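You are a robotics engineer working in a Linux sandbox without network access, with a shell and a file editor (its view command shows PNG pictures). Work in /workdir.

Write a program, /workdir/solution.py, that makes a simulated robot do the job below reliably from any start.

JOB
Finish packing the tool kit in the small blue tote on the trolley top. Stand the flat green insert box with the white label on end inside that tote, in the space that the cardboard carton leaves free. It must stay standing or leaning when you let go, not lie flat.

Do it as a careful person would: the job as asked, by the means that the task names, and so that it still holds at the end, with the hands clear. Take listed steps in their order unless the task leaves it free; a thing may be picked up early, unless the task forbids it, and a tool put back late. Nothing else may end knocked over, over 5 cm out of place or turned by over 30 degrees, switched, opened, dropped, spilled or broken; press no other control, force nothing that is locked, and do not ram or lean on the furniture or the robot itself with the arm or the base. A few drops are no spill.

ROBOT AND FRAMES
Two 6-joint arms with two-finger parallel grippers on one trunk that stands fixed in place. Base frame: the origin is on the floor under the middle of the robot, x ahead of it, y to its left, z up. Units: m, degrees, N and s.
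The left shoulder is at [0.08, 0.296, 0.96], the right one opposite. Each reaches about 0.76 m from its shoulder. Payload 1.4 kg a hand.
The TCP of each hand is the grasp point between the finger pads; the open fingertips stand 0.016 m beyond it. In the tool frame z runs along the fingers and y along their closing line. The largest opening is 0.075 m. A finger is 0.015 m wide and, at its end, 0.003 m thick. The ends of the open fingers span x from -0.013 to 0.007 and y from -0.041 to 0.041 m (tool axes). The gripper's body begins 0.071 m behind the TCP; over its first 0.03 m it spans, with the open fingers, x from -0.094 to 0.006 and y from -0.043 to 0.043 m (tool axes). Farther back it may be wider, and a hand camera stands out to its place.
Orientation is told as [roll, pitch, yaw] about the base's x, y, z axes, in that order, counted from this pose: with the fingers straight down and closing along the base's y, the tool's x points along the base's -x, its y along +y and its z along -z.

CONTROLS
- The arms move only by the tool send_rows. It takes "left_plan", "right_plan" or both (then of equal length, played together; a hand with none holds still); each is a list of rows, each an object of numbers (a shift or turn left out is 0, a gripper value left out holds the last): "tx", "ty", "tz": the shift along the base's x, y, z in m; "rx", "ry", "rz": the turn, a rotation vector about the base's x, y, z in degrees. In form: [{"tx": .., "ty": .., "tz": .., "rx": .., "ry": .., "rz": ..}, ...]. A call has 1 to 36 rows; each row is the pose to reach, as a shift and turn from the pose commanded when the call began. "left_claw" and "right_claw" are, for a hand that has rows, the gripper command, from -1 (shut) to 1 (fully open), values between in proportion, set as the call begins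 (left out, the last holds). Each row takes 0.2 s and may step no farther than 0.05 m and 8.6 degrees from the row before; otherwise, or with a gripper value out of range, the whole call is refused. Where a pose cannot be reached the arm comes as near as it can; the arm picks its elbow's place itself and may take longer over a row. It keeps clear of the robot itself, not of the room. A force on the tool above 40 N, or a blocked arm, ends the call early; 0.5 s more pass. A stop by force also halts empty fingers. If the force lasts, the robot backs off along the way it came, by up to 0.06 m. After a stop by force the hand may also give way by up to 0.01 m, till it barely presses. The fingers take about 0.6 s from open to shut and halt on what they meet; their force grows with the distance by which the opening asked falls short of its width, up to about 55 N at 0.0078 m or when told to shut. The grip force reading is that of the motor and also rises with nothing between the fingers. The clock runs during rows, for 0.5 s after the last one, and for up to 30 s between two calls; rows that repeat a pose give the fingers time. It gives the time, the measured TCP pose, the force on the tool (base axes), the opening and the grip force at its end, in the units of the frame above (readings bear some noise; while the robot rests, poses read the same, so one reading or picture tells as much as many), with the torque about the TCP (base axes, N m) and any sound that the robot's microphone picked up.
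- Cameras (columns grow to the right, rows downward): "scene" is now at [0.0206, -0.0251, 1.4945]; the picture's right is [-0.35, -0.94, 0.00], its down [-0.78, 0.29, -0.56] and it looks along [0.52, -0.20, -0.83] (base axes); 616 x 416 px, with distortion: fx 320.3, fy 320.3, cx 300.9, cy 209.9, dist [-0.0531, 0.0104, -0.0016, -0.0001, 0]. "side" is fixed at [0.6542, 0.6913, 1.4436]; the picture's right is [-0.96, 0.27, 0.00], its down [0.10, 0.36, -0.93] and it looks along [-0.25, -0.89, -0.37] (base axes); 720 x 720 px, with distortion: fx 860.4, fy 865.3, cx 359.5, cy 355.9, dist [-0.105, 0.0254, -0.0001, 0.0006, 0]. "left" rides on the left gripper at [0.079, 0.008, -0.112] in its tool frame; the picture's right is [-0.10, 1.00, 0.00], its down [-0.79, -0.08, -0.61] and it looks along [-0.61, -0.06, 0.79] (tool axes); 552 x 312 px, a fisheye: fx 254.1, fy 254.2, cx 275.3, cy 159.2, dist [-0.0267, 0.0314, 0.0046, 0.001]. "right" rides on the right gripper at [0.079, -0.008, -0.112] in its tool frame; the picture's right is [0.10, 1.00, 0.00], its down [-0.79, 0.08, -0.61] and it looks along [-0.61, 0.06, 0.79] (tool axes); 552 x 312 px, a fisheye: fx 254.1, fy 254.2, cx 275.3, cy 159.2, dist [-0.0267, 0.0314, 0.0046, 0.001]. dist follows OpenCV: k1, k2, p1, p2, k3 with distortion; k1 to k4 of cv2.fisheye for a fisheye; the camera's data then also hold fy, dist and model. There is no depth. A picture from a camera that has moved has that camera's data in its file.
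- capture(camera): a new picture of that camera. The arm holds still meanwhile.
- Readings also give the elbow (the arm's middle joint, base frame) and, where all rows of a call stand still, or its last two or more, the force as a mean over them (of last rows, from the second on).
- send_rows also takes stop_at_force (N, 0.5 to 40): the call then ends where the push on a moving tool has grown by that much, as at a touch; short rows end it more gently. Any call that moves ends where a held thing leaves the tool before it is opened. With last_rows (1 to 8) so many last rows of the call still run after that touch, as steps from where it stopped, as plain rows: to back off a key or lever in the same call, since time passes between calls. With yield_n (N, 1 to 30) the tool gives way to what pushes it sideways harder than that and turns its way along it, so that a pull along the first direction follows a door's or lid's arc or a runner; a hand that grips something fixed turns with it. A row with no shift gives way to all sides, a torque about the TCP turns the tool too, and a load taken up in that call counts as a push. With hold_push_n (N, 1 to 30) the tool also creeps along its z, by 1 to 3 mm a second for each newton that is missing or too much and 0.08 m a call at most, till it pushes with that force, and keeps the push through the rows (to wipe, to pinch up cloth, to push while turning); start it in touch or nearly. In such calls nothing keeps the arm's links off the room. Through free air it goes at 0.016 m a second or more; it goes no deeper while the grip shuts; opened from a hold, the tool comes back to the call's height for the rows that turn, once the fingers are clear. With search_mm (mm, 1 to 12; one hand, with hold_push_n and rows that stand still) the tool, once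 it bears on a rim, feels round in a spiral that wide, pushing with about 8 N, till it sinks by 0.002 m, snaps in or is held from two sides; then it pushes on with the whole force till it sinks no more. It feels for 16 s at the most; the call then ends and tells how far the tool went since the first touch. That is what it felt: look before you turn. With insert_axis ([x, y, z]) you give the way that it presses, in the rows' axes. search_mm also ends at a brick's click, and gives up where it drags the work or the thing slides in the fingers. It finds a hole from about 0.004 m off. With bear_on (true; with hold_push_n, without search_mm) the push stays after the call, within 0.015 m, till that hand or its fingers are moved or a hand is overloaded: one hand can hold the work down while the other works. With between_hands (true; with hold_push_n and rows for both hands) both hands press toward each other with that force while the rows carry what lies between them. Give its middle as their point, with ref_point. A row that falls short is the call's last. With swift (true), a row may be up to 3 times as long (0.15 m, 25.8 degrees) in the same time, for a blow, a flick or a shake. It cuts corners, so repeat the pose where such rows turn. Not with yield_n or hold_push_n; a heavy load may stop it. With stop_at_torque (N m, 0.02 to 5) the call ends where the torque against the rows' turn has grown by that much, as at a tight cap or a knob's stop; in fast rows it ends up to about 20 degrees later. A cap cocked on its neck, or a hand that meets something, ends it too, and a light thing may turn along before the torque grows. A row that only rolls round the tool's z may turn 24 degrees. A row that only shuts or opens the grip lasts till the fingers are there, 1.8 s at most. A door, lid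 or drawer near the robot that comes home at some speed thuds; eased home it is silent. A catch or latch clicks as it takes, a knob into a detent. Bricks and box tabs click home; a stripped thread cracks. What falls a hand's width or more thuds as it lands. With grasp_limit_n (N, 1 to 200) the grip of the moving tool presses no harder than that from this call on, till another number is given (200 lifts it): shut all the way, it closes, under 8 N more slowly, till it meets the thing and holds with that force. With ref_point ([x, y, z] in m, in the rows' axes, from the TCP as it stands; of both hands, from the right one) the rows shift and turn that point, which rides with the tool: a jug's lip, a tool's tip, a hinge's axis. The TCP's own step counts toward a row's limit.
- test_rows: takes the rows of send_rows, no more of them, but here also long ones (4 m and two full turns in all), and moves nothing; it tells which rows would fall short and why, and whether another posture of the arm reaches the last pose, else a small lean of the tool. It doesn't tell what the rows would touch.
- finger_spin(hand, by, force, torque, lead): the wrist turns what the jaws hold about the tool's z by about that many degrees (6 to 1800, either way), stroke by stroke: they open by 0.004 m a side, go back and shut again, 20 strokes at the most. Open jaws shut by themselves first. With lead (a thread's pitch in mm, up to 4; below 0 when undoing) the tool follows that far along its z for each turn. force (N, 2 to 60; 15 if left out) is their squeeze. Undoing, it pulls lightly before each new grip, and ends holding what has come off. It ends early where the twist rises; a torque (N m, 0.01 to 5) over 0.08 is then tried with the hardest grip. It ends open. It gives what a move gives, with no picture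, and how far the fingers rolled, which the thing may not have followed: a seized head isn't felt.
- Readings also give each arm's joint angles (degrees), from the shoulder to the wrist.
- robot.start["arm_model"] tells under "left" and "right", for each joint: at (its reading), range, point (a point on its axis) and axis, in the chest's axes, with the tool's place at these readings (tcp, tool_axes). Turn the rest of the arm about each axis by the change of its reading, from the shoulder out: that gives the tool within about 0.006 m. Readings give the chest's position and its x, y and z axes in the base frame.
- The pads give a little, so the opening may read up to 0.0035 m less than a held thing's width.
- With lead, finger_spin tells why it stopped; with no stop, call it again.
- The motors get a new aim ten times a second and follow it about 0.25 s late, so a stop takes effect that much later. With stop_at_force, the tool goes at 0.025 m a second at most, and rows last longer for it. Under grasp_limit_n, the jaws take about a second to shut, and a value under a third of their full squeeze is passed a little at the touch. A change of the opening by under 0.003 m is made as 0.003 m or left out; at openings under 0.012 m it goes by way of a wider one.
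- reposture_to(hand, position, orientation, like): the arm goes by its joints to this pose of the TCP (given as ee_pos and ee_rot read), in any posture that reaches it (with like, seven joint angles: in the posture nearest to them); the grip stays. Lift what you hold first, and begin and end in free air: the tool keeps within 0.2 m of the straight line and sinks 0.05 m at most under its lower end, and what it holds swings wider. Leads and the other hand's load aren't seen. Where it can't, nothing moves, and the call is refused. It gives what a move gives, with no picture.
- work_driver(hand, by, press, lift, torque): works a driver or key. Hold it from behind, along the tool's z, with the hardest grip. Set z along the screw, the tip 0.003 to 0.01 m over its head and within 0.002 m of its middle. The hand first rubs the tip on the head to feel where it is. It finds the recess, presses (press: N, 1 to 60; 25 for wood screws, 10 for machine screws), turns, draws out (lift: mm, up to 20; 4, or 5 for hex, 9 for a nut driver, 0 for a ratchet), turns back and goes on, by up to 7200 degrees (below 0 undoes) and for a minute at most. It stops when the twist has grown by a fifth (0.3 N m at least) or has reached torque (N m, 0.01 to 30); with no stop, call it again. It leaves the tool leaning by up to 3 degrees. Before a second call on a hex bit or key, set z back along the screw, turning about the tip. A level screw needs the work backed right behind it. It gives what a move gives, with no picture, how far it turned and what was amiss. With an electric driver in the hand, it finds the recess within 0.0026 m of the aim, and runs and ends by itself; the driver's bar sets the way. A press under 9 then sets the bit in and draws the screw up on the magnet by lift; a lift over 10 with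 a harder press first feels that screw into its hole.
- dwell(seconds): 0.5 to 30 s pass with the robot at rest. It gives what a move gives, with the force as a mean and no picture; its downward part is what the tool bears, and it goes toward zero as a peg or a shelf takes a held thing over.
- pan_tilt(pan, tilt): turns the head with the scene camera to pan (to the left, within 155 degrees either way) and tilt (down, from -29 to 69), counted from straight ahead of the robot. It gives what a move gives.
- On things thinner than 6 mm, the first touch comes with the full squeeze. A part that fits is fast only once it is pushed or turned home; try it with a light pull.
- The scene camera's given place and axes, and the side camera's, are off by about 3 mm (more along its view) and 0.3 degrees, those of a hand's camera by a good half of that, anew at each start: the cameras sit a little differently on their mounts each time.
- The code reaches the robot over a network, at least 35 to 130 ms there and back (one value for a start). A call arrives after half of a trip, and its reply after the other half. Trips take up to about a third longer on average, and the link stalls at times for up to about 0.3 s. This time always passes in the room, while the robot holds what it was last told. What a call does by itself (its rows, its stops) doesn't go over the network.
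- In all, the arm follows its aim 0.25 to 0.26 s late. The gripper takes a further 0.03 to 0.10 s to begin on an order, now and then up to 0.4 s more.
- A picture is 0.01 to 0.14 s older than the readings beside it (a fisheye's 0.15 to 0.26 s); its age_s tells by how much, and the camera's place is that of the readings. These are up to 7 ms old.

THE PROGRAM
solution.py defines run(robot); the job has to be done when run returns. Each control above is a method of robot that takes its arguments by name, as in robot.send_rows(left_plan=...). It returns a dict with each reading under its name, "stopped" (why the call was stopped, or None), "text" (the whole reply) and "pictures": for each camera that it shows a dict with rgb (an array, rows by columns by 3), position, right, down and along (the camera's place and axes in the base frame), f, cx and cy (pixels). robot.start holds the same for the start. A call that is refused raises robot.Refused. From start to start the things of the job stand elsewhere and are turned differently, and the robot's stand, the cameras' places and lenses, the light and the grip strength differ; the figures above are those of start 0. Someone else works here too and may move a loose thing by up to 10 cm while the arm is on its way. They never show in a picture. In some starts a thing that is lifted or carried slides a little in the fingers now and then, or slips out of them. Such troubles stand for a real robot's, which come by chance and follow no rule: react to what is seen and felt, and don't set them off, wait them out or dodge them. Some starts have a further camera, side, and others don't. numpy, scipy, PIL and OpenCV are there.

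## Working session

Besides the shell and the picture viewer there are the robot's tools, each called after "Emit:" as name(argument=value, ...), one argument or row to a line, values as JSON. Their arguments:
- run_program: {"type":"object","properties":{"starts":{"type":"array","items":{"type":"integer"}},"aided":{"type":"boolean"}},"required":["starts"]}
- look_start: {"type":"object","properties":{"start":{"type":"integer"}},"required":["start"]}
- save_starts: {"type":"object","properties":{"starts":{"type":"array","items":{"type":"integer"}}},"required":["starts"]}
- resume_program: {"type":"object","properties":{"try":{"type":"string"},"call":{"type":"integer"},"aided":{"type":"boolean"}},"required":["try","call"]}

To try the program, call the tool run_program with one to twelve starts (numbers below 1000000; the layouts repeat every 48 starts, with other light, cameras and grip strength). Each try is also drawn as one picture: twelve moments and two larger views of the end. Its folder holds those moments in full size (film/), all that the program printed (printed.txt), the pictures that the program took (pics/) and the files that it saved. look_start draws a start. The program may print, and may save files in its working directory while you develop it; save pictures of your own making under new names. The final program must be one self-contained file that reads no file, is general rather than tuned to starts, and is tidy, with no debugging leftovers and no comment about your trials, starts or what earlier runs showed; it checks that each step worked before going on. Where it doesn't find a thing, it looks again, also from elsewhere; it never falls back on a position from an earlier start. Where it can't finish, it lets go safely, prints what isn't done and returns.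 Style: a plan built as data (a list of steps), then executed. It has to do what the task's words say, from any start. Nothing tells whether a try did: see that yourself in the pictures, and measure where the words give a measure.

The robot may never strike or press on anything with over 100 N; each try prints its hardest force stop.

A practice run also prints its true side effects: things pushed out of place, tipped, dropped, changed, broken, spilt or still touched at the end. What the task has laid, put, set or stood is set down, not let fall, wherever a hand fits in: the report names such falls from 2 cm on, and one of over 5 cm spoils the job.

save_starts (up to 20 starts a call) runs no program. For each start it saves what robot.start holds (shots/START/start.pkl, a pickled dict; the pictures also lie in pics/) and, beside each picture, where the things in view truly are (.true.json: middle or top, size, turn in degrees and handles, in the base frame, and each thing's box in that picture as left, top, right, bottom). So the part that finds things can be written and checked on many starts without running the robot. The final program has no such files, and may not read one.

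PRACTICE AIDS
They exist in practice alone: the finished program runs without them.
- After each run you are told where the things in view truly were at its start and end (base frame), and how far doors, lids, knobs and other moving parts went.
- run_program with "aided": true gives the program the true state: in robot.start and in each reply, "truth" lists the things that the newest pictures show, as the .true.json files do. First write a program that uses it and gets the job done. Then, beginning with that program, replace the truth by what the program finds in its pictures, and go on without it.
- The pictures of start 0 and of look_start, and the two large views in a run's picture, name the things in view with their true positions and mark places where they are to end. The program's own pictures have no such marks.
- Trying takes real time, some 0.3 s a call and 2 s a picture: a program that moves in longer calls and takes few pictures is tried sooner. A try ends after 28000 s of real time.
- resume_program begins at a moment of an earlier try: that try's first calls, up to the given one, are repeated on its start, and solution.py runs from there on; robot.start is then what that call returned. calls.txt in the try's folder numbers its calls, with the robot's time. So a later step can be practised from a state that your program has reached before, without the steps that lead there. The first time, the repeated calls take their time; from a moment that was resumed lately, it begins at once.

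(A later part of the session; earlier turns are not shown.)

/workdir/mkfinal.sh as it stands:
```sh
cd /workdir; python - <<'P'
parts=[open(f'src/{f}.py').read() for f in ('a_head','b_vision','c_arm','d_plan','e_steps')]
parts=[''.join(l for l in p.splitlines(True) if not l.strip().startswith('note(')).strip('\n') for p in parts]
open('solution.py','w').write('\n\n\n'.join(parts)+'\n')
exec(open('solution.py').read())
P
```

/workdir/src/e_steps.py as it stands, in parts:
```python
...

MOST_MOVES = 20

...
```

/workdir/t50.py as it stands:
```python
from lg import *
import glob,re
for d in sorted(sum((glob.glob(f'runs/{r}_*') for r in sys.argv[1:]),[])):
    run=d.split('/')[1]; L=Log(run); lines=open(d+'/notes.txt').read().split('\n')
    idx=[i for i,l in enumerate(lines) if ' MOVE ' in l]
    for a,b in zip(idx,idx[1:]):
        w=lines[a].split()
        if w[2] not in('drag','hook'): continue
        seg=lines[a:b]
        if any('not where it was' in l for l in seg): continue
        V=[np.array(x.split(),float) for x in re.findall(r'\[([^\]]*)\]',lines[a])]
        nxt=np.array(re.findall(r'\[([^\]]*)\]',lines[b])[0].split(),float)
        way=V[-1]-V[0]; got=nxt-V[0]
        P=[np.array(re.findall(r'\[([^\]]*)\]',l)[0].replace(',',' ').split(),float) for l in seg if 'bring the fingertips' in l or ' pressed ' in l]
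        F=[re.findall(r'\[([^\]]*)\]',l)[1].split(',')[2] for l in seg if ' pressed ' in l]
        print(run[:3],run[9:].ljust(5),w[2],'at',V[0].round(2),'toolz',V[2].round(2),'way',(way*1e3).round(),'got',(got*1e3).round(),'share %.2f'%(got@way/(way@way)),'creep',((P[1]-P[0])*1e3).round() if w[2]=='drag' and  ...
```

```bash
cd /workdir; python3 t50.py 034 | sort -k3,3 -s; echo; for s in 183 593; do echo == $s; grep "MOVE\|Trouble\|sight\|miss\|('box'" runs/034_start$s/notes.txt | cut -c1-170 | head -48; done
```

```text
034 71    drag at [ 0.7  -0.32] toolz [ 0.29 -0.71 -0.65] way [-92.  38.] got [-0. -1.] share -0.00 creep [ 3. -1. -7.]  6.1  5.7 
034 71    drag at [ 0.7  -0.32] toolz [ 0.29 -0.71 -0.65] way [-92.  38.] got [-0.  0.] share 0.01 creep [  3.  -1. -10.]  4.5  6.2 
034 71    drag at [ 0.69 -0.31] toolz [ 0.23 -0.69 -0.69] way [-92.  38.] got [11. -1.] share -0.11 creep [ 6.  0. -3.]  8.2  7.3 
034 71    drag at [ 0.66 -0.38] toolz [-0.18 -0.68 -0.71] way [-100.    0.] got [-123.    6.] share 1.23 creep [  3.   1. -10.]  5.6  6.9 
034 71    hook at [ 0.7  -0.32] toolz [ 0.52 -0.59 -0.62] way [-71.  71.] got [-0.  0.] share 0.00 creep  TROUBLE
034 71    hook at [ 0.7  -0.32] toolz [ 0.52 -0.59 -0.62] way [-71.  71.] got [-13.  15.] share 0.19 creep   3.5 
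034 71    hook at [ 0.7  -0.31] toolz [ 0.39 -0.75 -0.54] way [-71. -71.] got [-41. -70.] share 0.79 creep   2.3 
034 167   drag at [ 0.7  -0.32] toolz [ 0.29 -0.71 -0.65] way [-92.  38.] got [-1.  0.] share 0.01 creep [ 3.  0. -3.]  6.1  5.0 
034 183   drag at [ 0.67 -0.19] toolz [-0.5  -0.5  -0.71] way [-27. -65.] got [ 1. -9.] share 0.11 creep [ 3.  1. -1.]  3.4  5.4 
034 231   drag at [ 0.67 -0.19] toolz [-0.5  -0.5  -0.71] way [-27. -65.] got [5. 4.] share -0.08 creep [ 2.  1. -2.]  4.6  8.5 
034 231   drag at [ 0.68 -0.18] toolz [-0.54 -0.48 -0.69] way [-27. -65.] got [-1. -2.] share 0.04 creep [ 8.  1. -2.]  6.9  5.9 
034 231   drag at [ 0.68 -0.19] toolz [-0.59 -0.52 -0.62] way [-49. -49.] got [-61. -44.] share 1.05 creep [ 2.  0. -1.]  5.7  4.9 
034 311   drag at [ 0.71 -0.31] toolz [ 0.16 -0.77 -0.62] way [-92.  38.] got [-1. -0.] share 0.01 creep [ 2. -0. -8.]  2.7  4.7 
034 311   drag at [ 0.69 -0.37] toolz [ 0.09 -0.76 -0.65] way [-92.  38.] got [ 2. -1.] share -0.02 creep [ 6. -0. -2.]  6.2  5.9 
034 311   drag at [ 0.67 -0.35] toolz [-0.   -0.71 -0.71] way [-92.  38.] got [-108.   34.] share 1.13 creep [ 2. -0. -3.]  7.8  6.5 
034 359   drag at [ 0.7  -0.32] toolz [ 0.29 -0.71 -0.65] way [-92.  38.] got [-0.  0.] share 0.00 creep [ 3.  0. -8.]  4.1  5.9 
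034 401   drag at [ 0.67 -0.2 ] toolz [-0.18 -0.68 -0.71] way [-71. -71.] got [1. 1.] share -0.01 creep [ 0.  1. -6.]  8.3  6.8 
034 407   drag at [ 0.7  -0.32] toolz [ 0.29 -0.71 -0.65] way [-92.  38.] got [-1.  0.] share 0.01 creep [ 1. -0. -4.]  3.8  4.7 
034 407   drag at [ 0.69 -0.3 ] toolz [ 0.23 -0.69 -0.69] way [-92.  38.] got [-10.   5.] share 0.11 creep [ 1.  0. -2.]  7.4  7.9 
034 407   drag at [ 0.67 -0.3 ] toolz [ 0.18 -0.68 -0.71] way [-92.  38.] got [-116.   30.] share 1.19 creep [ 2. -1. -4.]  2.7  6.5 
034 455   drag at [ 0.7  -0.32] toolz [ 0.29 -0.71 -0.65] way [-92.  38.] got [-31.  14.] share 0.34 creep [ 1. -0. -7.]  7.5  5.4 
034 545   drag at [ 0.67 -0.2 ] toolz [-0.18 -0.68 -0.71] way [-71. -71.] got [ 5. -1.] share -0.03 creep [ 5.  1. -6.]  7.1  7.2 
034 593   drag at [ 0.71 -0.15] toolz [ 0.2  -0.84 -0.51] way [-71. -71.] got [-86. -66.] share 1.07 creep [ 1. -0. -6.]  4.3  4.4 
034 593   drag at [ 0.62 -0.22] toolz [-0.29 -0.51 -0.81] way [-71. -71.] got [-89. -63.] share 1.07 creep [ 2. -0. -4.]  8.2  8.1 
034 167   hook at [ 0.7  -0.32] toolz [ 0.52 -0.59 -0.62] way [-71.  71.] got [-59.  59.] share 0.84 creep   1.6 
034 183   hook at [ 0.67 -0.2 ] toolz [-0.54 -0.48 -0.69] way [-15. -37.] got [-18. -29.] share 0.84 creep   2.3 
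034 311   hook at [ 0.71 -0.32] toolz [ 0.31 -0.78 -0.55] way [-50. -49.] got [-13. -56.] share 0.70 creep   1.2 
034 311   hook at [ 0.7  -0.37] toolz [-0.09 -0.76 -0.65] way [  0. 100.] got [-27.  22.] share 0.22 creep   -2.3 
034 359   hook at [ 0.7  -0.32] toolz [ 0.62 -0.57 -0.54] way [-71.  71.] got [-50.  41.] share 0.65 creep   1.6 
034 401   hook at [ 0.67 -0.2 ] toolz [-0.15 -0.71 -0.69] way [-71. -71.] got [-64. -63.] share 0.90 creep   2.0 
034 407   hook at [ 0.7  -0.32] toolz [ 0.52 -0.59 -0.62] way [-71.  71.] got [-10.  14.] share 0.17 creep   -1.0 
034 407   hook at [ 0.68 -0.3 ] toolz [ 0.32 -0.64 -0.69] way [-92.  38.] got [-8.  2.] share 0.08 creep  TROUBLE
034 545   hook at [ 0.68 -0.2 ] toolz [-0.15 -0.71 -0.69] way [-71. -71.] got [-66. -62.] share 0.91 creep   2.3 
034 4817  drag at [ 0.67 -0.2 ] toolz [-0.18 -0.68 -0.71] way [-71. -71.] got [ 3. -1.] share -0.02 creep [ 2.  0. -3.]  4.9  6.1 
034 4817  hook at [ 0.67 -0.2 ] toolz [-0.15 -0.71 -0.69] way [-71. -71.] got [-70. -65.] share 0.95 creep   0.7 

== 183
      [4 scene] ('box', [0.665, -0.186, 0.906], -15.0, 0, [0.9, 0.913]) ('tote', [0.55, -0.031], -90.0)
   4 MOVE drag True [ 0.667  -0.1868] 165.266 [0.026  0.008  0.0268] [-0.5    -0.5    -0.7071] [ 0.6402 -0.2515]
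   6 sight 1.0 [ 0.0256  0.0125 -0.0042 -8.3295 -3.1712 -0.6803]
   8 miss 0.966 [-0.0036  0.0032  0.0172] [ 0.0198  0.0119 -0.0014 -7.5634 -2.9805 -0.4627]
      [23 scene] ('box', [0.664, -0.194, 0.906], -11.0, 0, [0.9, 0.913]) ('tote', [0.55, -0.031], -90.0)
   23 MOVE carry True [ 0.6681 -0.1958] 168.756 [0.0097 0.0035 0.0113] [-0.604  -0.2198 -0.766 ] [ 0.42 -0.27]
   25 sight 1.0 [ 0.0222  0.0074 -0.006  -5.1004 -2.976   0.4332]
   27 miss 0.911 [-0.0007  0.0032  0.0179] [ 0.0183  0.0082 -0.0019 -4.5406 -2.9624  0.0136]
   31 miss 0.872 [0.0001 0.0026 0.0062] [ 0.0191  0.0095 -0.0019 -4.2202 -2.5901 -0.1955]
      [37 right] ('box', [0.665, -0.194, 0.906], -11.0, 0, [0.9, 0.913]) ('tote', [0.55, -0.031], -90.0)
   37 miss 0.894 [-0.0006 -0.0004  0.0057] [ 0.0181  0.0092 -0.0016 -4.2071 -2.6269  0.7318]
   42 miss 0.893 [ 0.002  -0.0002  0.0067] [ 0.019   0.0079 -0.002  -4.274  -2.7258  0.8537]
Trouble: could not bring the fingers round it: the fingers do not get to the box
      [48 scene] ('box', [0.665, -0.195, 0.906], -11.0, 0, [0.9, 0.913]) ('tote', [0.55, -0.031], -90.0)
   48 MOVE carry True [ 0.6683 -0.1961] 169.565 [0.0097 0.0035 0.0113] [-0.604  -0.2198 -0.766 ] [ 0.42 -0.27]
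   50 sight 1.0 [ 0.02    0.0077 -0.0082 -5.3257 -2.7545  0.2698]
   52 miss 0.901 [0.0017 0.0029 0.0169] [ 0.0196  0.0084 -0.0022 -4.7856 -3.1574 -0.182 ]
   56 miss 0.89 [-0.0027 -0.      0.0062] [ 0.0185  0.0091 -0.0017 -4.6087 -2.7099 -0.4581]
   63 miss 0.893 [0.0008 0.0009 0.0066] [ 0.019   0.0089 -0.0017 -4.5914 -2.8971 -0.3192]
   66 miss 0.881 [-0.0011 -0.0006  0.0063] [ 0.0188  0.0082 -0.002  -4.5034 -2.6859 -0.3431]
Trouble: could not bring the fingers round it: the fingers do not get to the box
   72 MOVE hook True [ 0.6684 -0.1961] 169.512 [-0.0006 -0.0358  0.0143] [-0.5389 -0.4809 -0.6917] [ 0.6531 -0.2331]
   74 sight 0.984 [ 0.0109  0.004  -0.0025 -2.1979 -1.5893  1.5718]
   76 miss 0.926 [0.0059 0.0026 0.0182] [ 0.0107  0.0057  0.0017 -2.3913 -2.4266  1.5258]
      [85 scene] ('box', [0.649, -0.223, 0.906], -23.0, 0, [0.9, 0.913]) ('tote', [0.55, -0.031], -90.0)
   85 MOVE carry True [ 0.6508 -0.2251] 156.749 [0.0277 0.0035 0.0113] [-0.604  -0.2198 -0.766 ] [ 0.42 -0.27]
   87 sight 1.0 [ 0.0203  0.004  -0.0057 -6.4972 -3.0375 -0.9202]
   89 miss 0.918 [0.0025 0.0027 0.0174] [ 0.0188  0.0038 -0.0008 -5.3899 -2.9323 -1.0782]
Trouble: could not bring the fingers round it: the hand does not get to its place
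      [96 scene] ('box', [0.65, -0.221, 0.906], -22.0, 0, [0.9, 0.913]) ('tote', [0.55, -0.031], -90.0)
      [101 scene] ('box', [0.649, -0.222, 0.906], -20.0, 0, [0.9, 0.913]) ('tote', [0.55, -0.031], -90.0)
   101 MOVE carry True [ 0.6521 -0.224 ] 160.028 [0.0101 0.0018 0.0113] [-0.633  -0.1116 -0.766 ] [ 0.42 -0.27]
   103 sight 1.0 [ 0.0127  0.0014 -0.0036 -4.87   -3.0146 -0.3124]
   106 miss 0.921 [0.0013 0.0026 0.0141] [ 0.0103  0.0028  0.     -4.2414 -2.2931 -0.3503]
   112 miss 0.925 [-0.     -0.0011  0.0036] [ 0.0096  0.0021  0.0008 -3.844  -2.0627 -0.2703]
   118 miss 0.92 [-0.0013 -0.0015  0.0034] [ 0.0092  0.0014  0.0002 -3.9694 -1.8301 -0.4102]
   124 miss 0.92 [-0.001  -0.0007  0.0032] [ 0.009   0.0008  0.001  -3.8889 -1.984  -0.3765]
      [135 scene] ('box', [0.413, -0.262, 0.906], -65.0, 0, [0.9, 0.913]) ('tote', [0.55, -0.031], -90.0)
   135 MOVE stand True [ 0.4113 -0.2618] 116.457 [0.0362 0.     0.0126] [-0.3256  0.     -0.9455] False
      [137 right] ('box', [0.443, -0.309, 0.906], -65.0, 0, [0.9, 0.913]) ('tote', [0.55, -0.031], -90.0)
   137 sight 1.0 [ 0.0432 -0.0384  0.0052 -0.0235 -0.413   2.3257]
Trouble: could not find it with the hand's camera: the box is not where it was
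   143 MOVE stand True [ 0.4419 -0.3083] 115.307 [0.0362 0.     0.0126] [-0.3256  0.     -0.9455] False
   145 sight 1.0 [ 0.009   0.0039  0.0017 -1.168  -2.4497  2.9878]
   147 miss 0.948 [-0.0095  0.0008  0.0191] [ 0.0098  0.0062  0.003  -0.8439 -2.854   2.7171]
   154 miss 0.964 [-0.0013 -0.0003  0.0023] [ 0.0092  0.0076  0.0034 -0.2844 -2.9157  2.5783]
   160 miss 0.961 [-0.0012 -0.0001  0.0027] [ 0.0089  0.0081  0.0031  0.1695 -3.0959  2.5447]
   165 miss 0.96 [-0.      0.0004  0.0021] [ 0.0087  0.0092  0.003   0.5188 -3.2396  2.652 ]
== 593
      [4 scene] ('box', [0.668, -0.201, 0.906], 115.0, 0, [0.9, 0.913]) ('tote', [0.55, -0.031], -90.0)
   4 MOVE drag True [ 0.669  -0.1992] 114.985 [0.0029 0.0109 0.0268] [-0.183  -0.683  -0.7071] [ 0.5983 -0.2699]
   6 sight 0.953 [ 0.004   0.0023 -0.0027 -2.818   7.8862 -0.7731]
      [11 right] ('box', [0.705, -0.157, 0.906], 115.0, 0, [0.9, 0.913]) ('tote', [0.55, -0.031], -90.0)
   11 miss 0.239 [-0.0058  0.0122  0.0188] [ 0.0043  0.01   -0.0007 -2.5417  6.9734  1.0691]
Trouble: could not close in on it: the box is not where it was
   23 MOVE drag True [ 0.7047 -0.1548] 115.121 [-0.0243  0.0127  0.0277] [ 0.3962 -0.7923 -0.464 ] [ 0.634  -0.2256]
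   25 sight 1.0 [ 0.      0.014  -0.0129  0.3123  3.3931 -0.8363]
   30 miss 0.599 [-0.0104  0.0021  0.0131] [ 0.0028  0.0178 -0.0098 -1.6272  2.2956 -2.3657]
Trouble: could not close in on it: the box is not where it was
   42 MOVE drag True [ 0.7059 -0.1545] 115.361 [-0.0243  0.0127  0.0277] [ 0.3962 -0.7923 -0.464 ] [ 0.6351 -0.2252]
   44 sight 1.0 [-0.001   0.0131 -0.0126  0.3028  3.1783 -1.2019]
   50 miss 0.497 [-0.0089  0.0023  0.0096] [ 0.0004  0.0163 -0.0075 -0.1418  3.5548 -0.8171]
Trouble: could not close in on it: the box is not where it was
   62 MOVE drag True [ 0.7059 -0.1543] 115.277 [-0.0031  0.0134  0.0279] [ 0.1951 -0.8371 -0.5111] [ 0.6352 -0.2251]
   64 sight 1.0 [ 0.0078 -0.0012 -0.0066 -3.4382  7.4021 -3.3311]
   66 miss 0.976 [0.0079 0.0045 0.0178] [ 0.0077 -0.0013 -0.0014 -2.9587  7.0927 -2.7152]
      [81 scene] ('box', [0.619, -0.222, 0.906], 113.0, 0, [0.9, 0.913]) ('tote', [0.55, -0.031], -90.0)
   81 MOVE drag True [ 0.6199 -0.2202] 114.148 [0.0047 0.0081 0.0276] [-0.2939 -0.509  -0.809 ] [ 0.5492 -0.291 ]
   83 sight 0.984 [ 0.0024 -0.001  -0.004  -1.4513  1.3433 -4.3524]
   85 miss 0.975 [0.0016 0.0068 0.0182] [ 0.0031 -0.     -0.0021 -1.334   1.2198 -4.3969]
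      [101 scene] ('box', [0.53, -0.285, 0.906], 113.0, 0, [0.9, 0.913]) ('tote', [0.55, -0.031], -90.0)
   101 MOVE carry True [ 0.5313 -0.283 ] 112.839 [0.0079 0.0014 0.0119] [-0.4924 -0.0868 -0.866 ] [ 0.42 -0.27]
   103 sight 1.0 [ 0.0023 -0.005  -0.001  -0.7991  1.0094 -1.6486]
   106 miss 0.953 [ 0.0061 -0.0007  0.0182] [ 0.0013 -0.0069  0.0006 -0.6013  1.3488 -1.8423]
   110 miss 0.938 [-0.002   0.0005 -0.0015] [ 0.0014 -0.0052  0.0008 -0.5228  1.225  -1.7626]
      [120 scene] ('box', [0.419, -0.27, 0.906], 118.0, 0, [0.9, 0.913]) ('tote', [0.55, -0.031], -90.0)
   120 MOVE stand True [ 0.4194 -0.2676] 118.568 [0.0362 0.     0.0126] [-0.3256  0.     -0.9455] False
   122 sight 1.0 [-0.0005 -0.0067  0.0002 -1.072   0.1199 -1.6943]
   124 miss 0.942 [-0.0093 -0.0005  0.0193] [-0.0003 -0.0049  0.0022 -0.9838 -0.0507 -1.8195]
   126 miss 0.957 [-0.0007  0.0002 -0.0013] [-0.0002 -0.0049  0.0029 -0.7909  0.0042 -1.7743]
      [130 right] ('box', [0.419, -0.27, 0.926], 118.0, 0, [0.92, 0.933]) ('tote', [0.55, -0.031], -90.0)
      [132 right] ('box', [0.568, 0.013, 1.08], 54.0, 89, [1.031, 1.128]) ('tote', [0.55, -0.031], -90.0)
      [136 right] ('box', [0.587, 0.014, 1.03], 15.0, 87, [0.981, 1.078]) ('tote', [0.55, -0.031], -90.0)
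      [138 right] ('box', [0.589, 0.014, 1.0], 6.0, 82, [0.952, 1.049]) ('tote', [0.55, -0.031], -90.0)
   140 foot miss [ 0.0016  0.0011  0.0008  0.3609 -0.0001  0.0305]
      [141 right] ('box', [0.593, 0.016, 0.953], -1.0, 75, [0.905, 1.002]) ('tote', [0.55, -0.031], -90.0)
      [147 scene] ('box', [0.595, 0.017, 0.953], 1.0, 73, [0.905, 1.0]) ('tote', [0.55, -0.031], -90.0)
```

```bash
cd /workdir; sed -i 's/^MOST_MOVES = 20/MOST_MOVES = 30/' src/e_steps.py; cp -r src src_v7; sh mkfinal.sh; cp solution.py final_v3.py; echo "note calls: $(grep -c 'note(' solution.py); truth/open/pickle: $(grep -c 'truth\|open(\|pickle' solution.py)"; awk 'length>110{print FNR": "length}' solution.py; diff final_v2.py solution.py
```

```text
note calls: 0; truth/open/pickle: 0
356,357c356,360
< def find_box(picture, room):
<     """The pose of the box where it lies flat on the top, and whether its label is up; or None."""
---
> def find_box(picture, room, spread):
>     """The pose of the box where it lies flat on the top, and whether its label is up; or None.
> 
>     spread tells how far from flat it may seem to this camera.
>     """
363,365c366,367
<                 pose, share = fit_box(picture, guess, label_up, ON_THE_TOP, reach)
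<                 if share > least_outline:
<                     return pose, label_up
---
>                 if fit_box(picture, guess, label_up, spread, reach)[1] > least_outline:
>                     return fit_box(picture, guess, label_up, ON_THE_TOP, reach)[0], label_up
431c433
< # The right arm: its shoulder, its links, the wrist in the tool's frame and the joints' ranges.
---
> # The right arm: its shoulder, its links, the wrist and the camera in the tool's frame, the joints' ranges.
437a440
> CAMERA = np.array([0.079, -0.008, -0.112])
870a874,881
> def hidden_share(room, poses, box):
>     """For tool poses, the share of the lid's corners that the hand's camera cannot see."""
>     corners = place(box, LID_CORNERS[4:])
>     rays = np.linspace(place(poses, CAMERA[None]), corners, 30)
>     off_picture = place(inv(poses), corners)[..., 0] > CAMERA[0] - 0.015
>     return np.mean(off_picture | (room.distance(rays).min(0) < 0.001), axis=-1)
> 
> 
879c890,891
<     free = (gaps > min(room.box_gap(box), 0.015) - 0.002) & lies_free(room, goals, 0.015)
---
>     gap = room.box_gap(box) - 0.002
>     free = (gaps > min(gap, 0.013)) & lies_free(room, goals, np.clip(gap, 0.015, 0.04))
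889a902
>         cost = cost + 0.03 * hidden_share(room, backed_off(box @ grips, LOOK_FROM), box)
974c987
<     def choose_from(self, picture):
---
>     def choose_from(self, picture, spread):
976c989
<         found = find_box(picture, self.room)
---
>         found = find_box(picture, self.room, spread)
987c1000
<             if self.done or self.choose_from(picture):
---
>             if self.done or self.choose_from(picture, ON_THE_TOP):
991c1004
<         if not any(self.choose_from(picture) for picture in self.hand_views()):
---
>         if not any(self.choose_from(picture, IN_SIGHT) for picture in self.hand_views()):
1040c1053,1054
<         """Lower the fingertips until they bear on the lid; an arm stretched far feels little, but stalls."""
---
>         """Bear down on the lid without creeping along it; an arm stretched far feels little, but stalls."""
>         hand, spot = self.hand, self.hand.pose
1042c1056
<             if self.hand.upward_force > DRAG_FORCE or self.hand.push > DRAG_PUSH:
---
>             if hand.upward_force > DRAG_FORCE or hand.push > DRAG_PUSH:
1044c1058
<             self.hand.glide(shift(z=-0.005) @ self.hand.pose)
---
>             hand.glide(shift(z=(hand.pose - spot)[2, 3] - 0.005) @ spot)
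1208c1222
< MOST_MOVES = 20
---
> MOST_MOVES = 30
```

Emit:
run_program(
  starts=[9600,9601,9602,9603,9604,9605,9606,9607,9608,9609,9610,9611],
)

```text
start 9600: the program ran to its end; ended at 75 s after 53 calls; force stops 0; side effects: none; picture: runs/035_start9600/film.png
truly, at the start (base frame, m): carbide insert box middle [0.477, -0.297, 0.906], turned 14.0 degrees; small parts tote middle [0.55, -0.031, 0.95], turned -90.0 degrees; circlips carton middle [0.55, -0.086, 0.925], turned -90.0 degrees; hand tap middle [0.429, -0.148, 0.526], turned 60.0 degrees; flange nut middle [0.43, 0.135, 0.528], turned -90.0 degrees; ring gauge middle [0.45, 0.335, 0.528], turned -90.0 degrees; steel bush middle [0.5, -0.255, 0.54], turned -90.0 degrees; hand tap middle [0.498, 0.203, 0.524], turned 40.0 degrees
truly, at the end (base frame, m): carbide insert box middle [0.597, 0.019, 0.953], turned -179.0 degrees; small parts tote middle [0.55, -0.031, 0.95], turned -90.0 degrees; flange nut middle [0.43, 0.135, 0.528], turned -90.0 degrees; ring gauge middle [0.45, 0.335, 0.528], turned -90.0 degrees; hand tap middle [0.498, 0.203, 0.524], turned 40.0 degrees; circlips carton middle [0.55, -0.086, 0.925], turned -90.0 degrees
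The job is done: the insert box stands on end in the tote.

start 9601: the program ran to its end; ended at 163 s after 106 calls; force stops 0; side effects: none; picture: runs/035_start9601/film.png
truly, at the start (base frame, m): carbide insert box middle [0.607, -0.263, 0.906], turned 176.0 degrees; small parts tote middle [0.5, -0.081, 0.95], turned -90.0 degrees; drawing middle [0.712, 0.26, 0.9], its own corners [[0.542, 0.197, 0.9], [0.829, 0.121, 0.901], [0.882, 0.324, 0.9], [0.595, 0.4, 0.899]], 100% lying open; circlips carton middle [0.5, -0.136, 0.925], turned -90.0 degrees
truly, at the end (base frame, m): carbide insert box middle [0.546, -0.035, 0.953], turned 0.0 degrees; small parts tote middle [0.5, -0.081, 0.95], turned -90.0 degrees; circlips carton middle [0.5, -0.136, 0.925], turned -90.0 degrees; drawing middle [0.712, 0.26, 0.9], its own corners [[0.542, 0.197, 0.9], [0.829, 0.121, 0.901], [0.882, 0.324, 0.9], [0.595, 0.4, 0.899]], 100% lying open
Trouble: could not close in on it: the box is not where it was
Trouble: could not tip it upright over the tote: stopped in row 6 (right hand): the held thing left the tool; the commanded pose is now the measured one
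Trouble: could not carry the box to a free place: the box is not in the fingers
Trouble: could not tip it upright over the tote: stopped in row 4 (right hand): the held thing left the tool; the commanded pose is now the measured one
The job is done: the insert box stands on end in the tote.

start 9602: the program ran to its end; ended at 98 s after 66 calls; force stops 0; side effects: none; picture: runs/035_start9602/film.png
truly, at the start (base frame, m): carbide insert box middle [0.585, -0.386, 0.906], turned 178.0 degrees; small parts tote middle [0.6, -0.031, 0.95], turned -90.0 degrees; circlips carton middle [0.6, -0.086, 0.925], turned -90.0 degrees; ring gauge middle [0.5, 0.335, 0.528], turned -90.0 degrees; steel bush middle [0.55, -0.255, 0.54], turned -90.0 degrees; hand tap middle [0.479, -0.148, 0.526], turned 60.0 degrees; flange nut middle [0.48, 0.135, 0.528], turned -90.0 degrees; hand tap middle [0.548, 0.203, 0.524], turned 40.0 degrees
truly, at the end (base frame, m): carbide insert box middle [0.641, -0.017, 0.952], turned 0.0 degrees; small parts tote middle [0.6, -0.031, 0.95], turned -90.0 degrees; ring gauge middle [0.5, 0.335, 0.528], turned -90.0 degrees; flange nut middle [0.48, 0.135, 0.528], turned -90.0 degrees; hand tap middle [0.548, 0.203, 0.524], turned 40.0 degrees
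Trouble: could not carry the box to a free place: the box is not in the fingers
The job is done: the insert box stands on end in the tote.

start 9603: the program ran to its end; ended at 165 s after 126 calls; force stops 0; side effects: none; picture: runs/035_start9603/film.png
truly, at the start (base frame, m): carbide insert box middle [0.488, -0.259, 0.906], turned 130.0 degrees; small parts tote middle [0.5, -0.031, 0.95], turned -90.0 degrees; circlips carton middle [0.5, -0.086, 0.925], turned -90.0 degrees; twist drill middle [0.806, -0.185, 0.94], turned -104.0 degrees; gauge case middle [0.8, -0.15, 0.917], turned -90.0 degrees
truly, at the end (base frame, m): carbide insert box middle [0.546, 0.015, 0.953], turned 1.0 degrees; small parts tote middle [0.5, -0.031, 0.95], turned -90.0 degrees; circlips carton middle [0.5, -0.086, 0.925], turned -90.0 degrees
Trouble: could not carry the box to a free place: the box is not in the fingers
Trouble: could not lift it: stopped in row 3 (right hand): the held thing left the tool; the commanded pose is now the measured one
Trouble: could not tip it upright over the tote: stopped in row 6 (right hand): the held thing left the tool; the commanded pose is now the measured one
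The job is done: the insert box stands on end in the tote.

start 9604: the program ran to its end; ended at 71 s after 49 calls; force stops 0; side effects: none; picture: runs/035_start9604/film.png
truly, at the start (base frame, m): carbide insert box middle [0.48, -0.365, 0.906], turned 34.0 degrees; small parts tote middle [0.5, -0.081, 0.95], turned -90.0 degrees; drawing middle [0.712, 0.26, 0.9], its own corners [[0.542, 0.197, 0.9], [0.829, 0.121, 0.901], [0.882, 0.324, 0.9], [0.595, 0.4, 0.899]], 100% lying open; circlips carton middle [0.5, -0.136, 0.925], turned -90.0 degrees
truly, at the end (base frame, m): carbide insert box middle [0.546, -0.036, 0.953], turned -180.0 degrees; small parts tote middle [0.5, -0.081, 0.95], turned -90.0 degrees; circlips carton middle [0.5, -0.136, 0.925], turned -90.0 degrees; drawing middle [0.712, 0.26, 0.9], its own corners [[0.542, 0.197, 0.9], [0.829, 0.121, 0.901], [0.882, 0.324, 0.9], [0.595, 0.4, 0.899]], 100% lying open
The job is done: the insert box stands on end in the tote.

start 9605: the program ran to its end; ended at 94 s after 65 calls; force stops 0; side effects: none; picture: runs/035_start9605/film.png
truly, at the start (base frame, m): carbide insert box middle [0.626, -0.259, 0.906], turned -104.0 degrees; small parts tote middle [0.55, -0.031, 0.95], turned -90.0 degrees; circlips carton middle [0.55, -0.086, 0.925], turned -90.0 degrees; hand tap middle [0.429, -0.148, 0.526], turned 60.0 degrees; ring gauge middle [0.45, 0.335, 0.528], turned -90.0 degrees; flange nut middle [0.43, 0.135, 0.528], turned -90.0 degrees; steel bush middle [0.5, -0.255, 0.54], turned -90.0 degrees; hand tap middle [0.498, 0.203, 0.524], turned 40.0 degrees
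truly, at the end (base frame, m): carbide insert box middle [0.597, 0.01, 0.953], turned 3.0 degrees; small parts tote middle [0.55, -0.031, 0.95], turned -90.0 degrees; ring gauge middle [0.45, 0.335, 0.528], turned -90.0 degrees; flange nut middle [0.43, 0.135, 0.528], turned -90.0 degrees; hand tap middle [0.498, 0.203, 0.524], turned 40.0 degrees; circlips carton middle [0.55, -0.086, 0.925], turned -90.0 degrees
Trouble: could not close in on it: the box is not where it was
The job is done: the insert box stands on end in the tote.

start 9606: the program ran to its end; ended at 93 s after 58 calls; force stops 0; side effects: none; picture: runs/035_start9606/film.png
truly, at the start (base frame, m): carbide insert box middle [0.593, -0.221, 0.906], turned 143.0 degrees; small parts tote middle [0.55, -0.031, 0.95], turned -90.0 degrees; circlips carton middle [0.55, -0.086, 0.925], turned -90.0 degrees; hand tap middle [0.429, -0.148, 0.526], turned 60.0 degrees; flange nut middle [0.43, 0.135, 0.528], turned -90.0 degrees; ring gauge middle [0.45, 0.335, 0.528], turned -90.0 degrees; steel bush middle [0.5, -0.255, 0.54], turned -90.0 degrees; hand tap middle [0.498, 0.203, 0.524], turned 40.0 degrees
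truly, at the end (base frame, m): carbide insert box middle [0.598, 0.015, 0.953], turned 0.0 degrees; small parts tote middle [0.55, -0.031, 0.95], turned -90.0 degrees; flange nut middle [0.43, 0.135, 0.528], turned -90.0 degrees; ring gauge middle [0.45, 0.335, 0.528], turned -90.0 degrees; hand tap middle [0.498, 0.203, 0.524], turned 40.0 degrees; circlips carton middle [0.55, -0.086, 0.925], turned -90.0 degrees
Trouble: could not close in on it: the box is not where it was
The job is done: the insert box stands on end in the tote.

start 9607: the program ran to its end; ended at 188 s after 130 calls; force stops 0; side effects: none; picture: runs/035_start9607/film.png
truly, at the start (base frame, m): carbide insert box middle [0.482, -0.243, 0.906], turned 155.0 degrees; small parts tote middle [0.6, -0.081, 0.95], turned -90.0 degrees; circlips carton middle [0.6, -0.136, 0.925], turned -90.0 degrees; ring gauge middle [0.5, 0.285, 0.528], turned -90.0 degrees; hand tap middle [0.479, -0.198, 0.526], turned 60.0 degrees; steel bush middle [0.55, -0.305, 0.54], turned -90.0 degrees
truly, at the end (base frame, m): carbide insert box middle [0.644, -0.047, 0.953], turned 0.0 degrees; small parts tote middle [0.6, -0.081, 0.95], turned -90.0 degrees; ring gauge middle [0.5, 0.285, 0.528], turned -90.0 degrees
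Trouble: could not find it with the hand's camera: the box is not where it was
Trouble: could not check the grip again: the box has slid to the fingertips
The job is done: the insert box stands on end in the tote.

start 9608: the program ran to its end; ended at 82 s after 50 calls; force stops 0; side effects: none; picture: runs/035_start9608/film.png
truly, at the start (base frame, m): carbide insert box middle [0.666, -0.35, 0.906], turned 37.0 degrees; small parts tote middle [0.55, -0.081, 0.95], turned -90.0 degrees; circlips carton middle [0.55, -0.136, 0.925], turned -90.0 degrees; hand tap middle [0.429, -0.198, 0.526], turned 60.0 degrees; ring gauge middle [0.45, 0.285, 0.528], turned -90.0 degrees; steel bush middle [0.5, -0.305, 0.54], turned -90.0 degrees; flange nut middle [0.43, 0.085, 0.528], turned -90.0 degrees; hand tap middle [0.498, 0.153, 0.524], turned 40.0 degrees
truly, at the end (base frame, m): carbide insert box middle [0.599, -0.03, 0.953], turned 178.0 degrees; small parts tote middle [0.55, -0.081, 0.95], turned -90.0 degrees; ring gauge middle [0.45, 0.285, 0.528], turned -90.0 degrees; flange nut middle [0.43, 0.085, 0.528], turned -90.0 degrees; hand tap middle [0.498, 0.153, 0.524], turned 40.0 degrees; circlips carton middle [0.55, -0.136, 0.925], turned -90.0 degrees
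The job is done: the insert box stands on end in the tote.

start 9609: the program ran to its end; ended at 107 s after 71 calls; force stops 0; side effects: none; picture: runs/035_start9609/film.png
truly, at the start (base frame, m): carbide insert box middle [0.6, -0.366, 0.906], turned 48.0 degrees; small parts tote middle [0.55, -0.031, 0.95], turned -90.0 degrees; circlips carton middle [0.55, -0.086, 0.925], turned -90.0 degrees; ring gauge middle [0.45, 0.335, 0.528], turned -90.0 degrees; hand tap middle [0.429, -0.148, 0.526], turned 60.0 degrees; steel bush middle [0.5, -0.255, 0.54], turned -90.0 degrees; flange nut middle [0.43, 0.135, 0.528], turned -90.0 degrees; hand tap middle [0.498, 0.203, 0.524], turned 40.0 degrees
truly, at the end (base frame, m): carbide insert box middle [0.596, 0.016, 0.953], turned -179.0 degrees; small parts tote middle [0.55, -0.031, 0.95], turned -90.0 degrees; ring gauge middle [0.45, 0.335, 0.528], turned -90.0 degrees; flange nut middle [0.43, 0.135, 0.528], turned -90.0 degrees; hand tap middle [0.498, 0.203, 0.524], turned 40.0 degrees; circlips carton middle [0.55, -0.086, 0.925], turned -90.0 degrees
Trouble: could not close in on it: the box is not where it was
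The job is done: the insert box stands on end in the tote.

start 9610: the program ran to its end; ended at 93 s after 60 calls; force stops 0; side effects: none; picture: runs/035_start9610/film.png
truly, at the start (base frame, m): carbide insert box middle [0.46, -0.315, 0.906], turned -62.0 degrees; small parts tote middle [0.55, -0.081, 0.95], turned -90.0 degrees; circlips carton middle [0.55, -0.136, 0.925], turned -90.0 degrees; hand tap middle [0.429, -0.198, 0.526], turned 60.0 degrees; ring gauge middle [0.45, 0.285, 0.528], turned -90.0 degrees; steel bush middle [0.5, -0.305, 0.54], turned -90.0 degrees; flange nut middle [0.43, 0.085, 0.528], turned -90.0 degrees; hand tap middle [0.498, 0.153, 0.524], turned 40.0 degrees
truly, at the end (base frame, m): carbide insert box middle [0.596, -0.037, 0.953], turned -178.0 degrees; small parts tote middle [0.55, -0.081, 0.95], turned -90.0 degrees; ring gauge middle [0.45, 0.285, 0.528], turned -90.0 degrees; flange nut middle [0.43, 0.085, 0.528], turned -90.0 degrees; circlips carton middle [0.55, -0.136, 0.925], turned -90.0 degrees; hand tap middle [0.498, 0.153, 0.524], turned 40.0 degrees
Trouble: could not close in on it: the box is not where it was
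The job is done: the insert box stands on end in the tote.

start 9611: the program ran to its end; ended at 104 s after 72 calls; force stops 0; side effects: none; picture: runs/035_start9611/film.png
truly, at the start (base frame, m): carbide insert box middle [0.528, -0.18, 0.906], turned -178.0 degrees; small parts tote middle [0.5, -0.031, 0.95], turned -90.0 degrees; circlips carton middle [0.5, -0.086, 0.925], turned -90.0 degrees; twist drill middle [0.806, -0.185, 0.94], turned -104.0 degrees; gauge case middle [0.8, -0.15, 0.917], turned -90.0 degrees
truly, at the end (base frame, m): carbide insert box middle [0.545, 0.006, 0.953], turned 0.0 degrees; small parts tote middle [0.5, -0.031, 0.95], turned -90.0 degrees; circlips carton middle [0.5, -0.086, 0.925], turned -90.0 degrees
The job is done: the insert box stands on end in the tote.
```

Emit:
run_program(
  starts=[9612,9613,9614,9615,9616,9617,9618,9619,9620,9621,9622,9623],
)

```text
start 9612: the program ran to its end; ended at 73 s after 47 calls; force stops 0; side effects: none; picture: runs/036_start9612/film.png
truly, at the start (base frame, m): carbide insert box middle [0.597, -0.222, 0.906], turned -129.0 degrees; small parts tote middle [0.5, -0.031, 0.95], turned -90.0 degrees; circlips carton middle [0.5, -0.086, 0.925], turned -90.0 degrees; twist drill middle [0.806, -0.185, 0.94], turned -104.0 degrees; gauge case middle [0.8, -0.15, 0.917], turned -90.0 degrees
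truly, at the end (base frame, m): carbide insert box middle [0.546, 0.02, 0.953], turned 1.0 degrees; small parts tote middle [0.5, -0.031, 0.95], turned -90.0 degrees; circlips carton middle [0.5, -0.086, 0.925], turned -90.0 degrees
The job is done: the insert box stands on end in the tote.

start 9613: the program ran to its end; ended at 72 s after 48 calls; force stops 0; side effects: none; picture: runs/036_start9613/film.png
truly, at the start (base frame, m): carbide insert box middle [0.499, -0.389, 0.906], turned -121.0 degrees; small parts tote middle [0.55, -0.081, 0.95], turned -90.0 degrees; circlips carton middle [0.55, -0.136, 0.925], turned -90.0 degrees; hand tap middle [0.429, -0.198, 0.526], turned 60.0 degrees; ring gauge middle [0.45, 0.285, 0.528], turned -90.0 degrees; steel bush middle [0.5, -0.305, 0.54], turned -90.0 degrees; flange nut middle [0.43, 0.085, 0.528], turned -90.0 degrees; hand tap middle [0.498, 0.153, 0.524], turned 40.0 degrees
truly, at the end (base frame, m): carbide insert box middle [0.595, -0.028, 0.953], turned 1.0 degrees; small parts tote middle [0.55, -0.081, 0.95], turned -90.0 degrees; ring gauge middle [0.45, 0.285, 0.528], turned -90.0 degrees; circlips carton middle [0.55, -0.136, 0.925], turned -90.0 degrees; flange nut middle [0.43, 0.085, 0.528], turned -90.0 degrees; hand tap middle [0.498, 0.153, 0.524], turned 40.0 degrees
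The job is done: the insert box stands on end in the tote.

start 9614: the program ran to its end; ended at 94 s after 61 calls; force stops 0; side effects: none; picture: runs/036_start9614/film.png
truly, at the start (base frame, m): carbide insert box middle [0.549, -0.353, 0.906], turned 14.0 degrees; small parts tote middle [0.55, -0.031, 0.95], turned -90.0 degrees; circlips carton middle [0.55, -0.086, 0.925], turned -90.0 degrees; hand tap middle [0.429, -0.148, 0.526], turned 60.0 degrees; ring gauge middle [0.45, 0.335, 0.528], turned -90.0 degrees; flange nut middle [0.43, 0.135, 0.528], turned -90.0 degrees; steel bush middle [0.5, -0.255, 0.54], turned -90.0 degrees; hand tap middle [0.498, 0.203, 0.524], turned 40.0 degrees
truly, at the end (base frame, m): carbide insert box middle [0.598, 0.019, 0.953], turned 179.0 degrees; small parts tote middle [0.55, -0.031, 0.95], turned -90.0 degrees; ring gauge middle [0.45, 0.335, 0.528], turned -90.0 degrees; flange nut middle [0.43, 0.135, 0.528], turned -90.0 degrees; hand tap middle [0.498, 0.203, 0.524], turned 40.0 degrees; circlips carton middle [0.55, -0.086, 0.925], turned -90.0 degrees
Trouble: could not close in on it: the box is not where it was
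The job is done: the insert box stands on end in the tote.

start 9615: the program ran to its end; ended at 71 s after 47 calls; force stops 0; side effects: none; picture: runs/036_start9615/film.png
truly, at the start (base frame, m): carbide insert box middle [0.504, -0.27, 0.906], turned -42.0 degrees; small parts tote middle [0.6, -0.031, 0.95], turned -90.0 degrees; circlips carton middle [0.6, -0.086, 0.925], turned -90.0 degrees; ring gauge middle [0.5, 0.335, 0.528], turned -90.0 degrees; steel bush middle [0.55, -0.255, 0.54], turned -90.0 degrees; hand tap middle [0.479, -0.148, 0.526], turned 60.0 degrees; flange nut middle [0.48, 0.135, 0.528], turned -90.0 degrees; hand tap middle [0.548, 0.203, 0.524], turned 40.0 degrees
truly, at the end (base frame, m): carbide insert box middle [0.645, 0.017, 0.953], turned -179.0 degrees; small parts tote middle [0.6, -0.031, 0.95], turned -90.0 degrees; ring gauge middle [0.5, 0.335, 0.528], turned -90.0 degrees; flange nut middle [0.48, 0.135, 0.528], turned -90.0 degrees; hand tap middle [0.548, 0.203, 0.524], turned 40.0 degrees
The job is done: the insert box stands on end in the tote.

start 9616: the program ran to its end; ended at 143 s after 103 calls; force stops 0; side effects: none; picture: runs/036_start9616/film.png
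truly, at the start (base frame, m): carbide insert box middle [0.473, -0.294, 0.906], turned -90.0 degrees; small parts tote middle [0.5, -0.081, 0.95], turned -90.0 degrees; drawing middle [0.712, 0.26, 0.9], its own corners [[0.542, 0.197, 0.9], [0.829, 0.121, 0.901], [0.882, 0.324, 0.9], [0.595, 0.4, 0.899]], 100% lying open; circlips carton middle [0.5, -0.136, 0.925], turned -90.0 degrees
truly, at the end (base frame, m): carbide insert box middle [0.547, -0.035, 0.953], turned -179.0 degrees; small parts tote middle [0.5, -0.081, 0.95], turned -90.0 degrees; circlips carton middle [0.5, -0.136, 0.925], turned -90.0 degrees; drawing middle [0.712, 0.26, 0.9], its own corners [[0.542, 0.197, 0.9], [0.829, 0.121, 0.901], [0.882, 0.324, 0.9], [0.595, 0.4, 0.899]], 100% lying open
Trouble: could not lift it: stopped in row 3 (right hand): the held thing left the tool; the commanded pose is now the measured one
Trouble: could not check the grip: the box has slid to the fingertips
The job is done: the insert box stands on end in the tote.

start 9617: the program ran to its end; ended at 242 s after 167 calls; force stops 0; side effects: none; picture: runs/036_start9617/film.png
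truly, at the start (base frame, m): carbide insert box middle [0.668, -0.201, 0.906], turned 115.0 degrees; small parts tote middle [0.55, -0.031, 0.95], turned -90.0 degrees; circlips carton middle [0.55, -0.086, 0.925], turned -90.0 degrees; hand tap middle [0.429, -0.148, 0.526], turned 60.0 degrees; ring gauge middle [0.45, 0.335, 0.528], turned -90.0 degrees; flange nut middle [0.43, 0.135, 0.528], turned -90.0 degrees; steel bush middle [0.5, -0.255, 0.54], turned -90.0 degrees; hand tap middle [0.498, 0.203, 0.524], turned 40.0 degrees
truly, at the end (base frame, m): carbide insert box middle [0.597, 0.014, 0.953], turned 1.0 degrees; small parts tote middle [0.55, -0.031, 0.95], turned -90.0 degrees; ring gauge middle [0.45, 0.335, 0.528], turned -90.0 degrees; flange nut middle [0.43, 0.135, 0.528], turned -90.0 degrees; hand tap middle [0.498, 0.203, 0.524], turned 40.0 degrees; circlips carton middle [0.55, -0.086, 0.925], turned -90.0 degrees
Trouble: could not lift it: stopped in row 1 (right hand): the held thing left the tool; the commanded pose is now the measured one
Trouble: could not tip it upright over the tote: stopped in row 6 (right hand): the held thing left the tool; the commanded pose is now the measured one
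Trouble: could not lift it: stopped in row 3 (right hand): the held thing left the tool; the commanded pose is now the measured one
Trouble: could not lift it: stopped in row 3 (right hand): the held thing left the tool; the commanded pose is now the measured one
The job is done: the insert box stands on end in the tote.

start 9618: the program ran to its end; ended at 72 s after 49 calls; force stops 0; side effects: none; picture: runs/036_start9618/film.png
truly, at the start (base frame, m): carbide insert box middle [0.467, -0.277, 0.906], turned 131.0 degrees; small parts tote middle [0.55, -0.081, 0.95], turned -90.0 degrees; circlips carton middle [0.55, -0.136, 0.925], turned -90.0 degrees; hand tap middle [0.429, -0.198, 0.526], turned 60.0 degrees; ring gauge middle [0.45, 0.285, 0.528], turned -90.0 degrees; steel bush middle [0.5, -0.305, 0.54], turned -90.0 degrees; flange nut middle [0.43, 0.085, 0.528], turned -90.0 degrees; hand tap middle [0.498, 0.153, 0.524], turned 40.0 degrees
truly, at the end (base frame, m): carbide insert box middle [0.597, -0.035, 0.953], turned 1.0 degrees; small parts tote middle [0.55, -0.081, 0.95], turned -90.0 degrees; ring gauge middle [0.45, 0.285, 0.528], turned -90.0 degrees; flange nut middle [0.43, 0.085, 0.528], turned -90.0 degrees; circlips carton middle [0.55, -0.136, 0.925], turned -90.0 degrees; hand tap middle [0.498, 0.153, 0.524], turned 40.0 degrees
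The job is done: the insert box stands on end in the tote.

start 9619: the program ran to its end; ended at 86 s after 53 calls; force stops 0; side effects: none; picture: runs/036_start9619/film.png
truly, at the start (base frame, m): carbide insert box middle [0.575, -0.402, 0.906], turned 131.0 degrees; small parts tote middle [0.6, -0.081, 0.95], turned -90.0 degrees; circlips carton middle [0.6, -0.136, 0.925], turned -90.0 degrees; ring gauge middle [0.5, 0.285, 0.528], turned -90.0 degrees; hand tap middle [0.479, -0.198, 0.526], turned 60.0 degrees; steel bush middle [0.55, -0.305, 0.54], turned -90.0 degrees
truly, at the end (base frame, m): carbide insert box middle [0.644, -0.04, 0.952], turned 0.0 degrees; small parts tote middle [0.6, -0.081, 0.95], turned -90.0 degrees; ring gauge middle [0.5, 0.285, 0.528], turned -90.0 degrees
Trouble: could not find it with the hand's camera: the box is not where it was
The job is done: the insert box stands on end in the tote.

start 9620: the program ran to its end; ended at 90 s after 54 calls; force stops 0; side effects: none; picture: runs/036_start9620/film.png
truly, at the start (base frame, m): carbide insert box middle [0.521, -0.278, 0.906], turned -119.0 degrees; small parts tote middle [0.55, -0.031, 0.95], turned -90.0 degrees; circlips carton middle [0.55, -0.086, 0.925], turned -90.0 degrees; hand tap middle [0.429, -0.148, 0.526], turned 60.0 degrees; flange nut middle [0.43, 0.135, 0.528], turned -90.0 degrees; ring gauge middle [0.45, 0.335, 0.528], turned -90.0 degrees; steel bush middle [0.5, -0.255, 0.54], turned -90.0 degrees; hand tap middle [0.498, 0.203, 0.524], turned 40.0 degrees
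truly, at the end (base frame, m): carbide insert box middle [0.596, 0.011, 0.953], turned 2.0 degrees; small parts tote middle [0.55, -0.031, 0.95], turned -90.0 degrees; flange nut middle [0.43, 0.135, 0.528], turned -90.0 degrees; ring gauge middle [0.45, 0.335, 0.528], turned -90.0 degrees; hand tap middle [0.498, 0.203, 0.524], turned 40.0 degrees; circlips carton middle [0.55, -0.086, 0.925], turned -90.0 degrees
Trouble: could not find it with the hand's camera: the box is not where it was
The job is done: the insert box stands on end in the tote.

start 9621: the program ran to its end; ended at 105 s after 65 calls; force stops 0; side effects: none; picture: runs/036_start9621/film.png
truly, at the start (base frame, m): carbide insert box middle [0.58, -0.293, 0.906], turned -115.0 degrees; small parts tote middle [0.6, -0.031, 0.95], turned -90.0 degrees; circlips carton middle [0.6, -0.086, 0.925], turned -90.0 degrees; ring gauge middle [0.5, 0.335, 0.528], turned -90.0 degrees; steel bush middle [0.55, -0.255, 0.54], turned -90.0 degrees; hand tap middle [0.479, -0.148, 0.526], turned 60.0 degrees; flange nut middle [0.48, 0.135, 0.528], turned -90.0 degrees
truly, at the end (base frame, m): carbide insert box middle [0.643, -0.025, 0.952], turned 0.0 degrees; small parts tote middle [0.6, -0.031, 0.95], turned -90.0 degrees; ring gauge middle [0.5, 0.335, 0.528], turned -90.0 degrees; flange nut middle [0.48, 0.135, 0.528], turned -90.0 degrees
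Trouble: could not tip it upright over the tote: stopped in row 6 (right hand): the held thing left the tool; the commanded pose is now the measured one
The job is done: the insert box stands on end in the tote.

start 9622: the program ran to its end; ended at 111 s after 81 calls; force stops 0; side effects: none; picture: runs/036_start9622/film.png
truly, at the start (base frame, m): carbide insert box middle [0.665, -0.29, 0.906], turned -8.0 degrees; small parts tote middle [0.55, -0.081, 0.95], turned -90.0 degrees; circlips carton middle [0.55, -0.136, 0.925], turned -90.0 degrees; hand tap middle [0.429, -0.198, 0.526], turned 60.0 degrees; ring gauge middle [0.45, 0.285, 0.528], turned -90.0 degrees; steel bush middle [0.5, -0.305, 0.54], turned -90.0 degrees; flange nut middle [0.43, 0.085, 0.528], turned -90.0 degrees; hand tap middle [0.498, 0.153, 0.524], turned 40.0 degrees
truly, at the end (base frame, m): carbide insert box middle [0.594, -0.038, 0.952], turned -180.0 degrees; small parts tote middle [0.55, -0.081, 0.95], turned -90.0 degrees; ring gauge middle [0.45, 0.285, 0.528], turned -90.0 degrees; flange nut middle [0.43, 0.085, 0.528], turned -90.0 degrees; hand tap middle [0.498, 0.153, 0.524], turned 40.0 degrees; circlips carton middle [0.55, -0.136, 0.925], turned -90.0 degrees
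Trouble: could not close in on it: the box is not where it was
The job is done: the insert box stands on end in the tote.

start 9623: the program ran to its end; ended at 136 s after 103 calls; force stops 0; side effects: none; picture: runs/036_start9623/film.png
truly, at the start (base frame, m): carbide insert box middle [0.693, -0.316, 0.906], turned 60.0 degrees; small parts tote middle [0.6, -0.031, 0.95], turned -90.0 degrees; circlips carton middle [0.6, -0.086, 0.925], turned -90.0 degrees; ring gauge middle [0.5, 0.335, 0.528], turned -90.0 degrees; steel bush middle [0.55, -0.255, 0.54], turned -90.0 degrees; hand tap middle [0.479, -0.148, 0.526], turned 60.0 degrees; flange nut middle [0.48, 0.135, 0.528], turned -90.0 degrees
truly, at the end (base frame, m): carbide insert box middle [0.644, 0.009, 0.953], turned -177.0 degrees; small parts tote middle [0.6, -0.031, 0.95], turned -90.0 degrees; ring gauge middle [0.5, 0.335, 0.528], turned -90.0 degrees; flange nut middle [0.48, 0.135, 0.528], turned -90.0 degrees
The job is done: the insert box stands on end in the tote.
```

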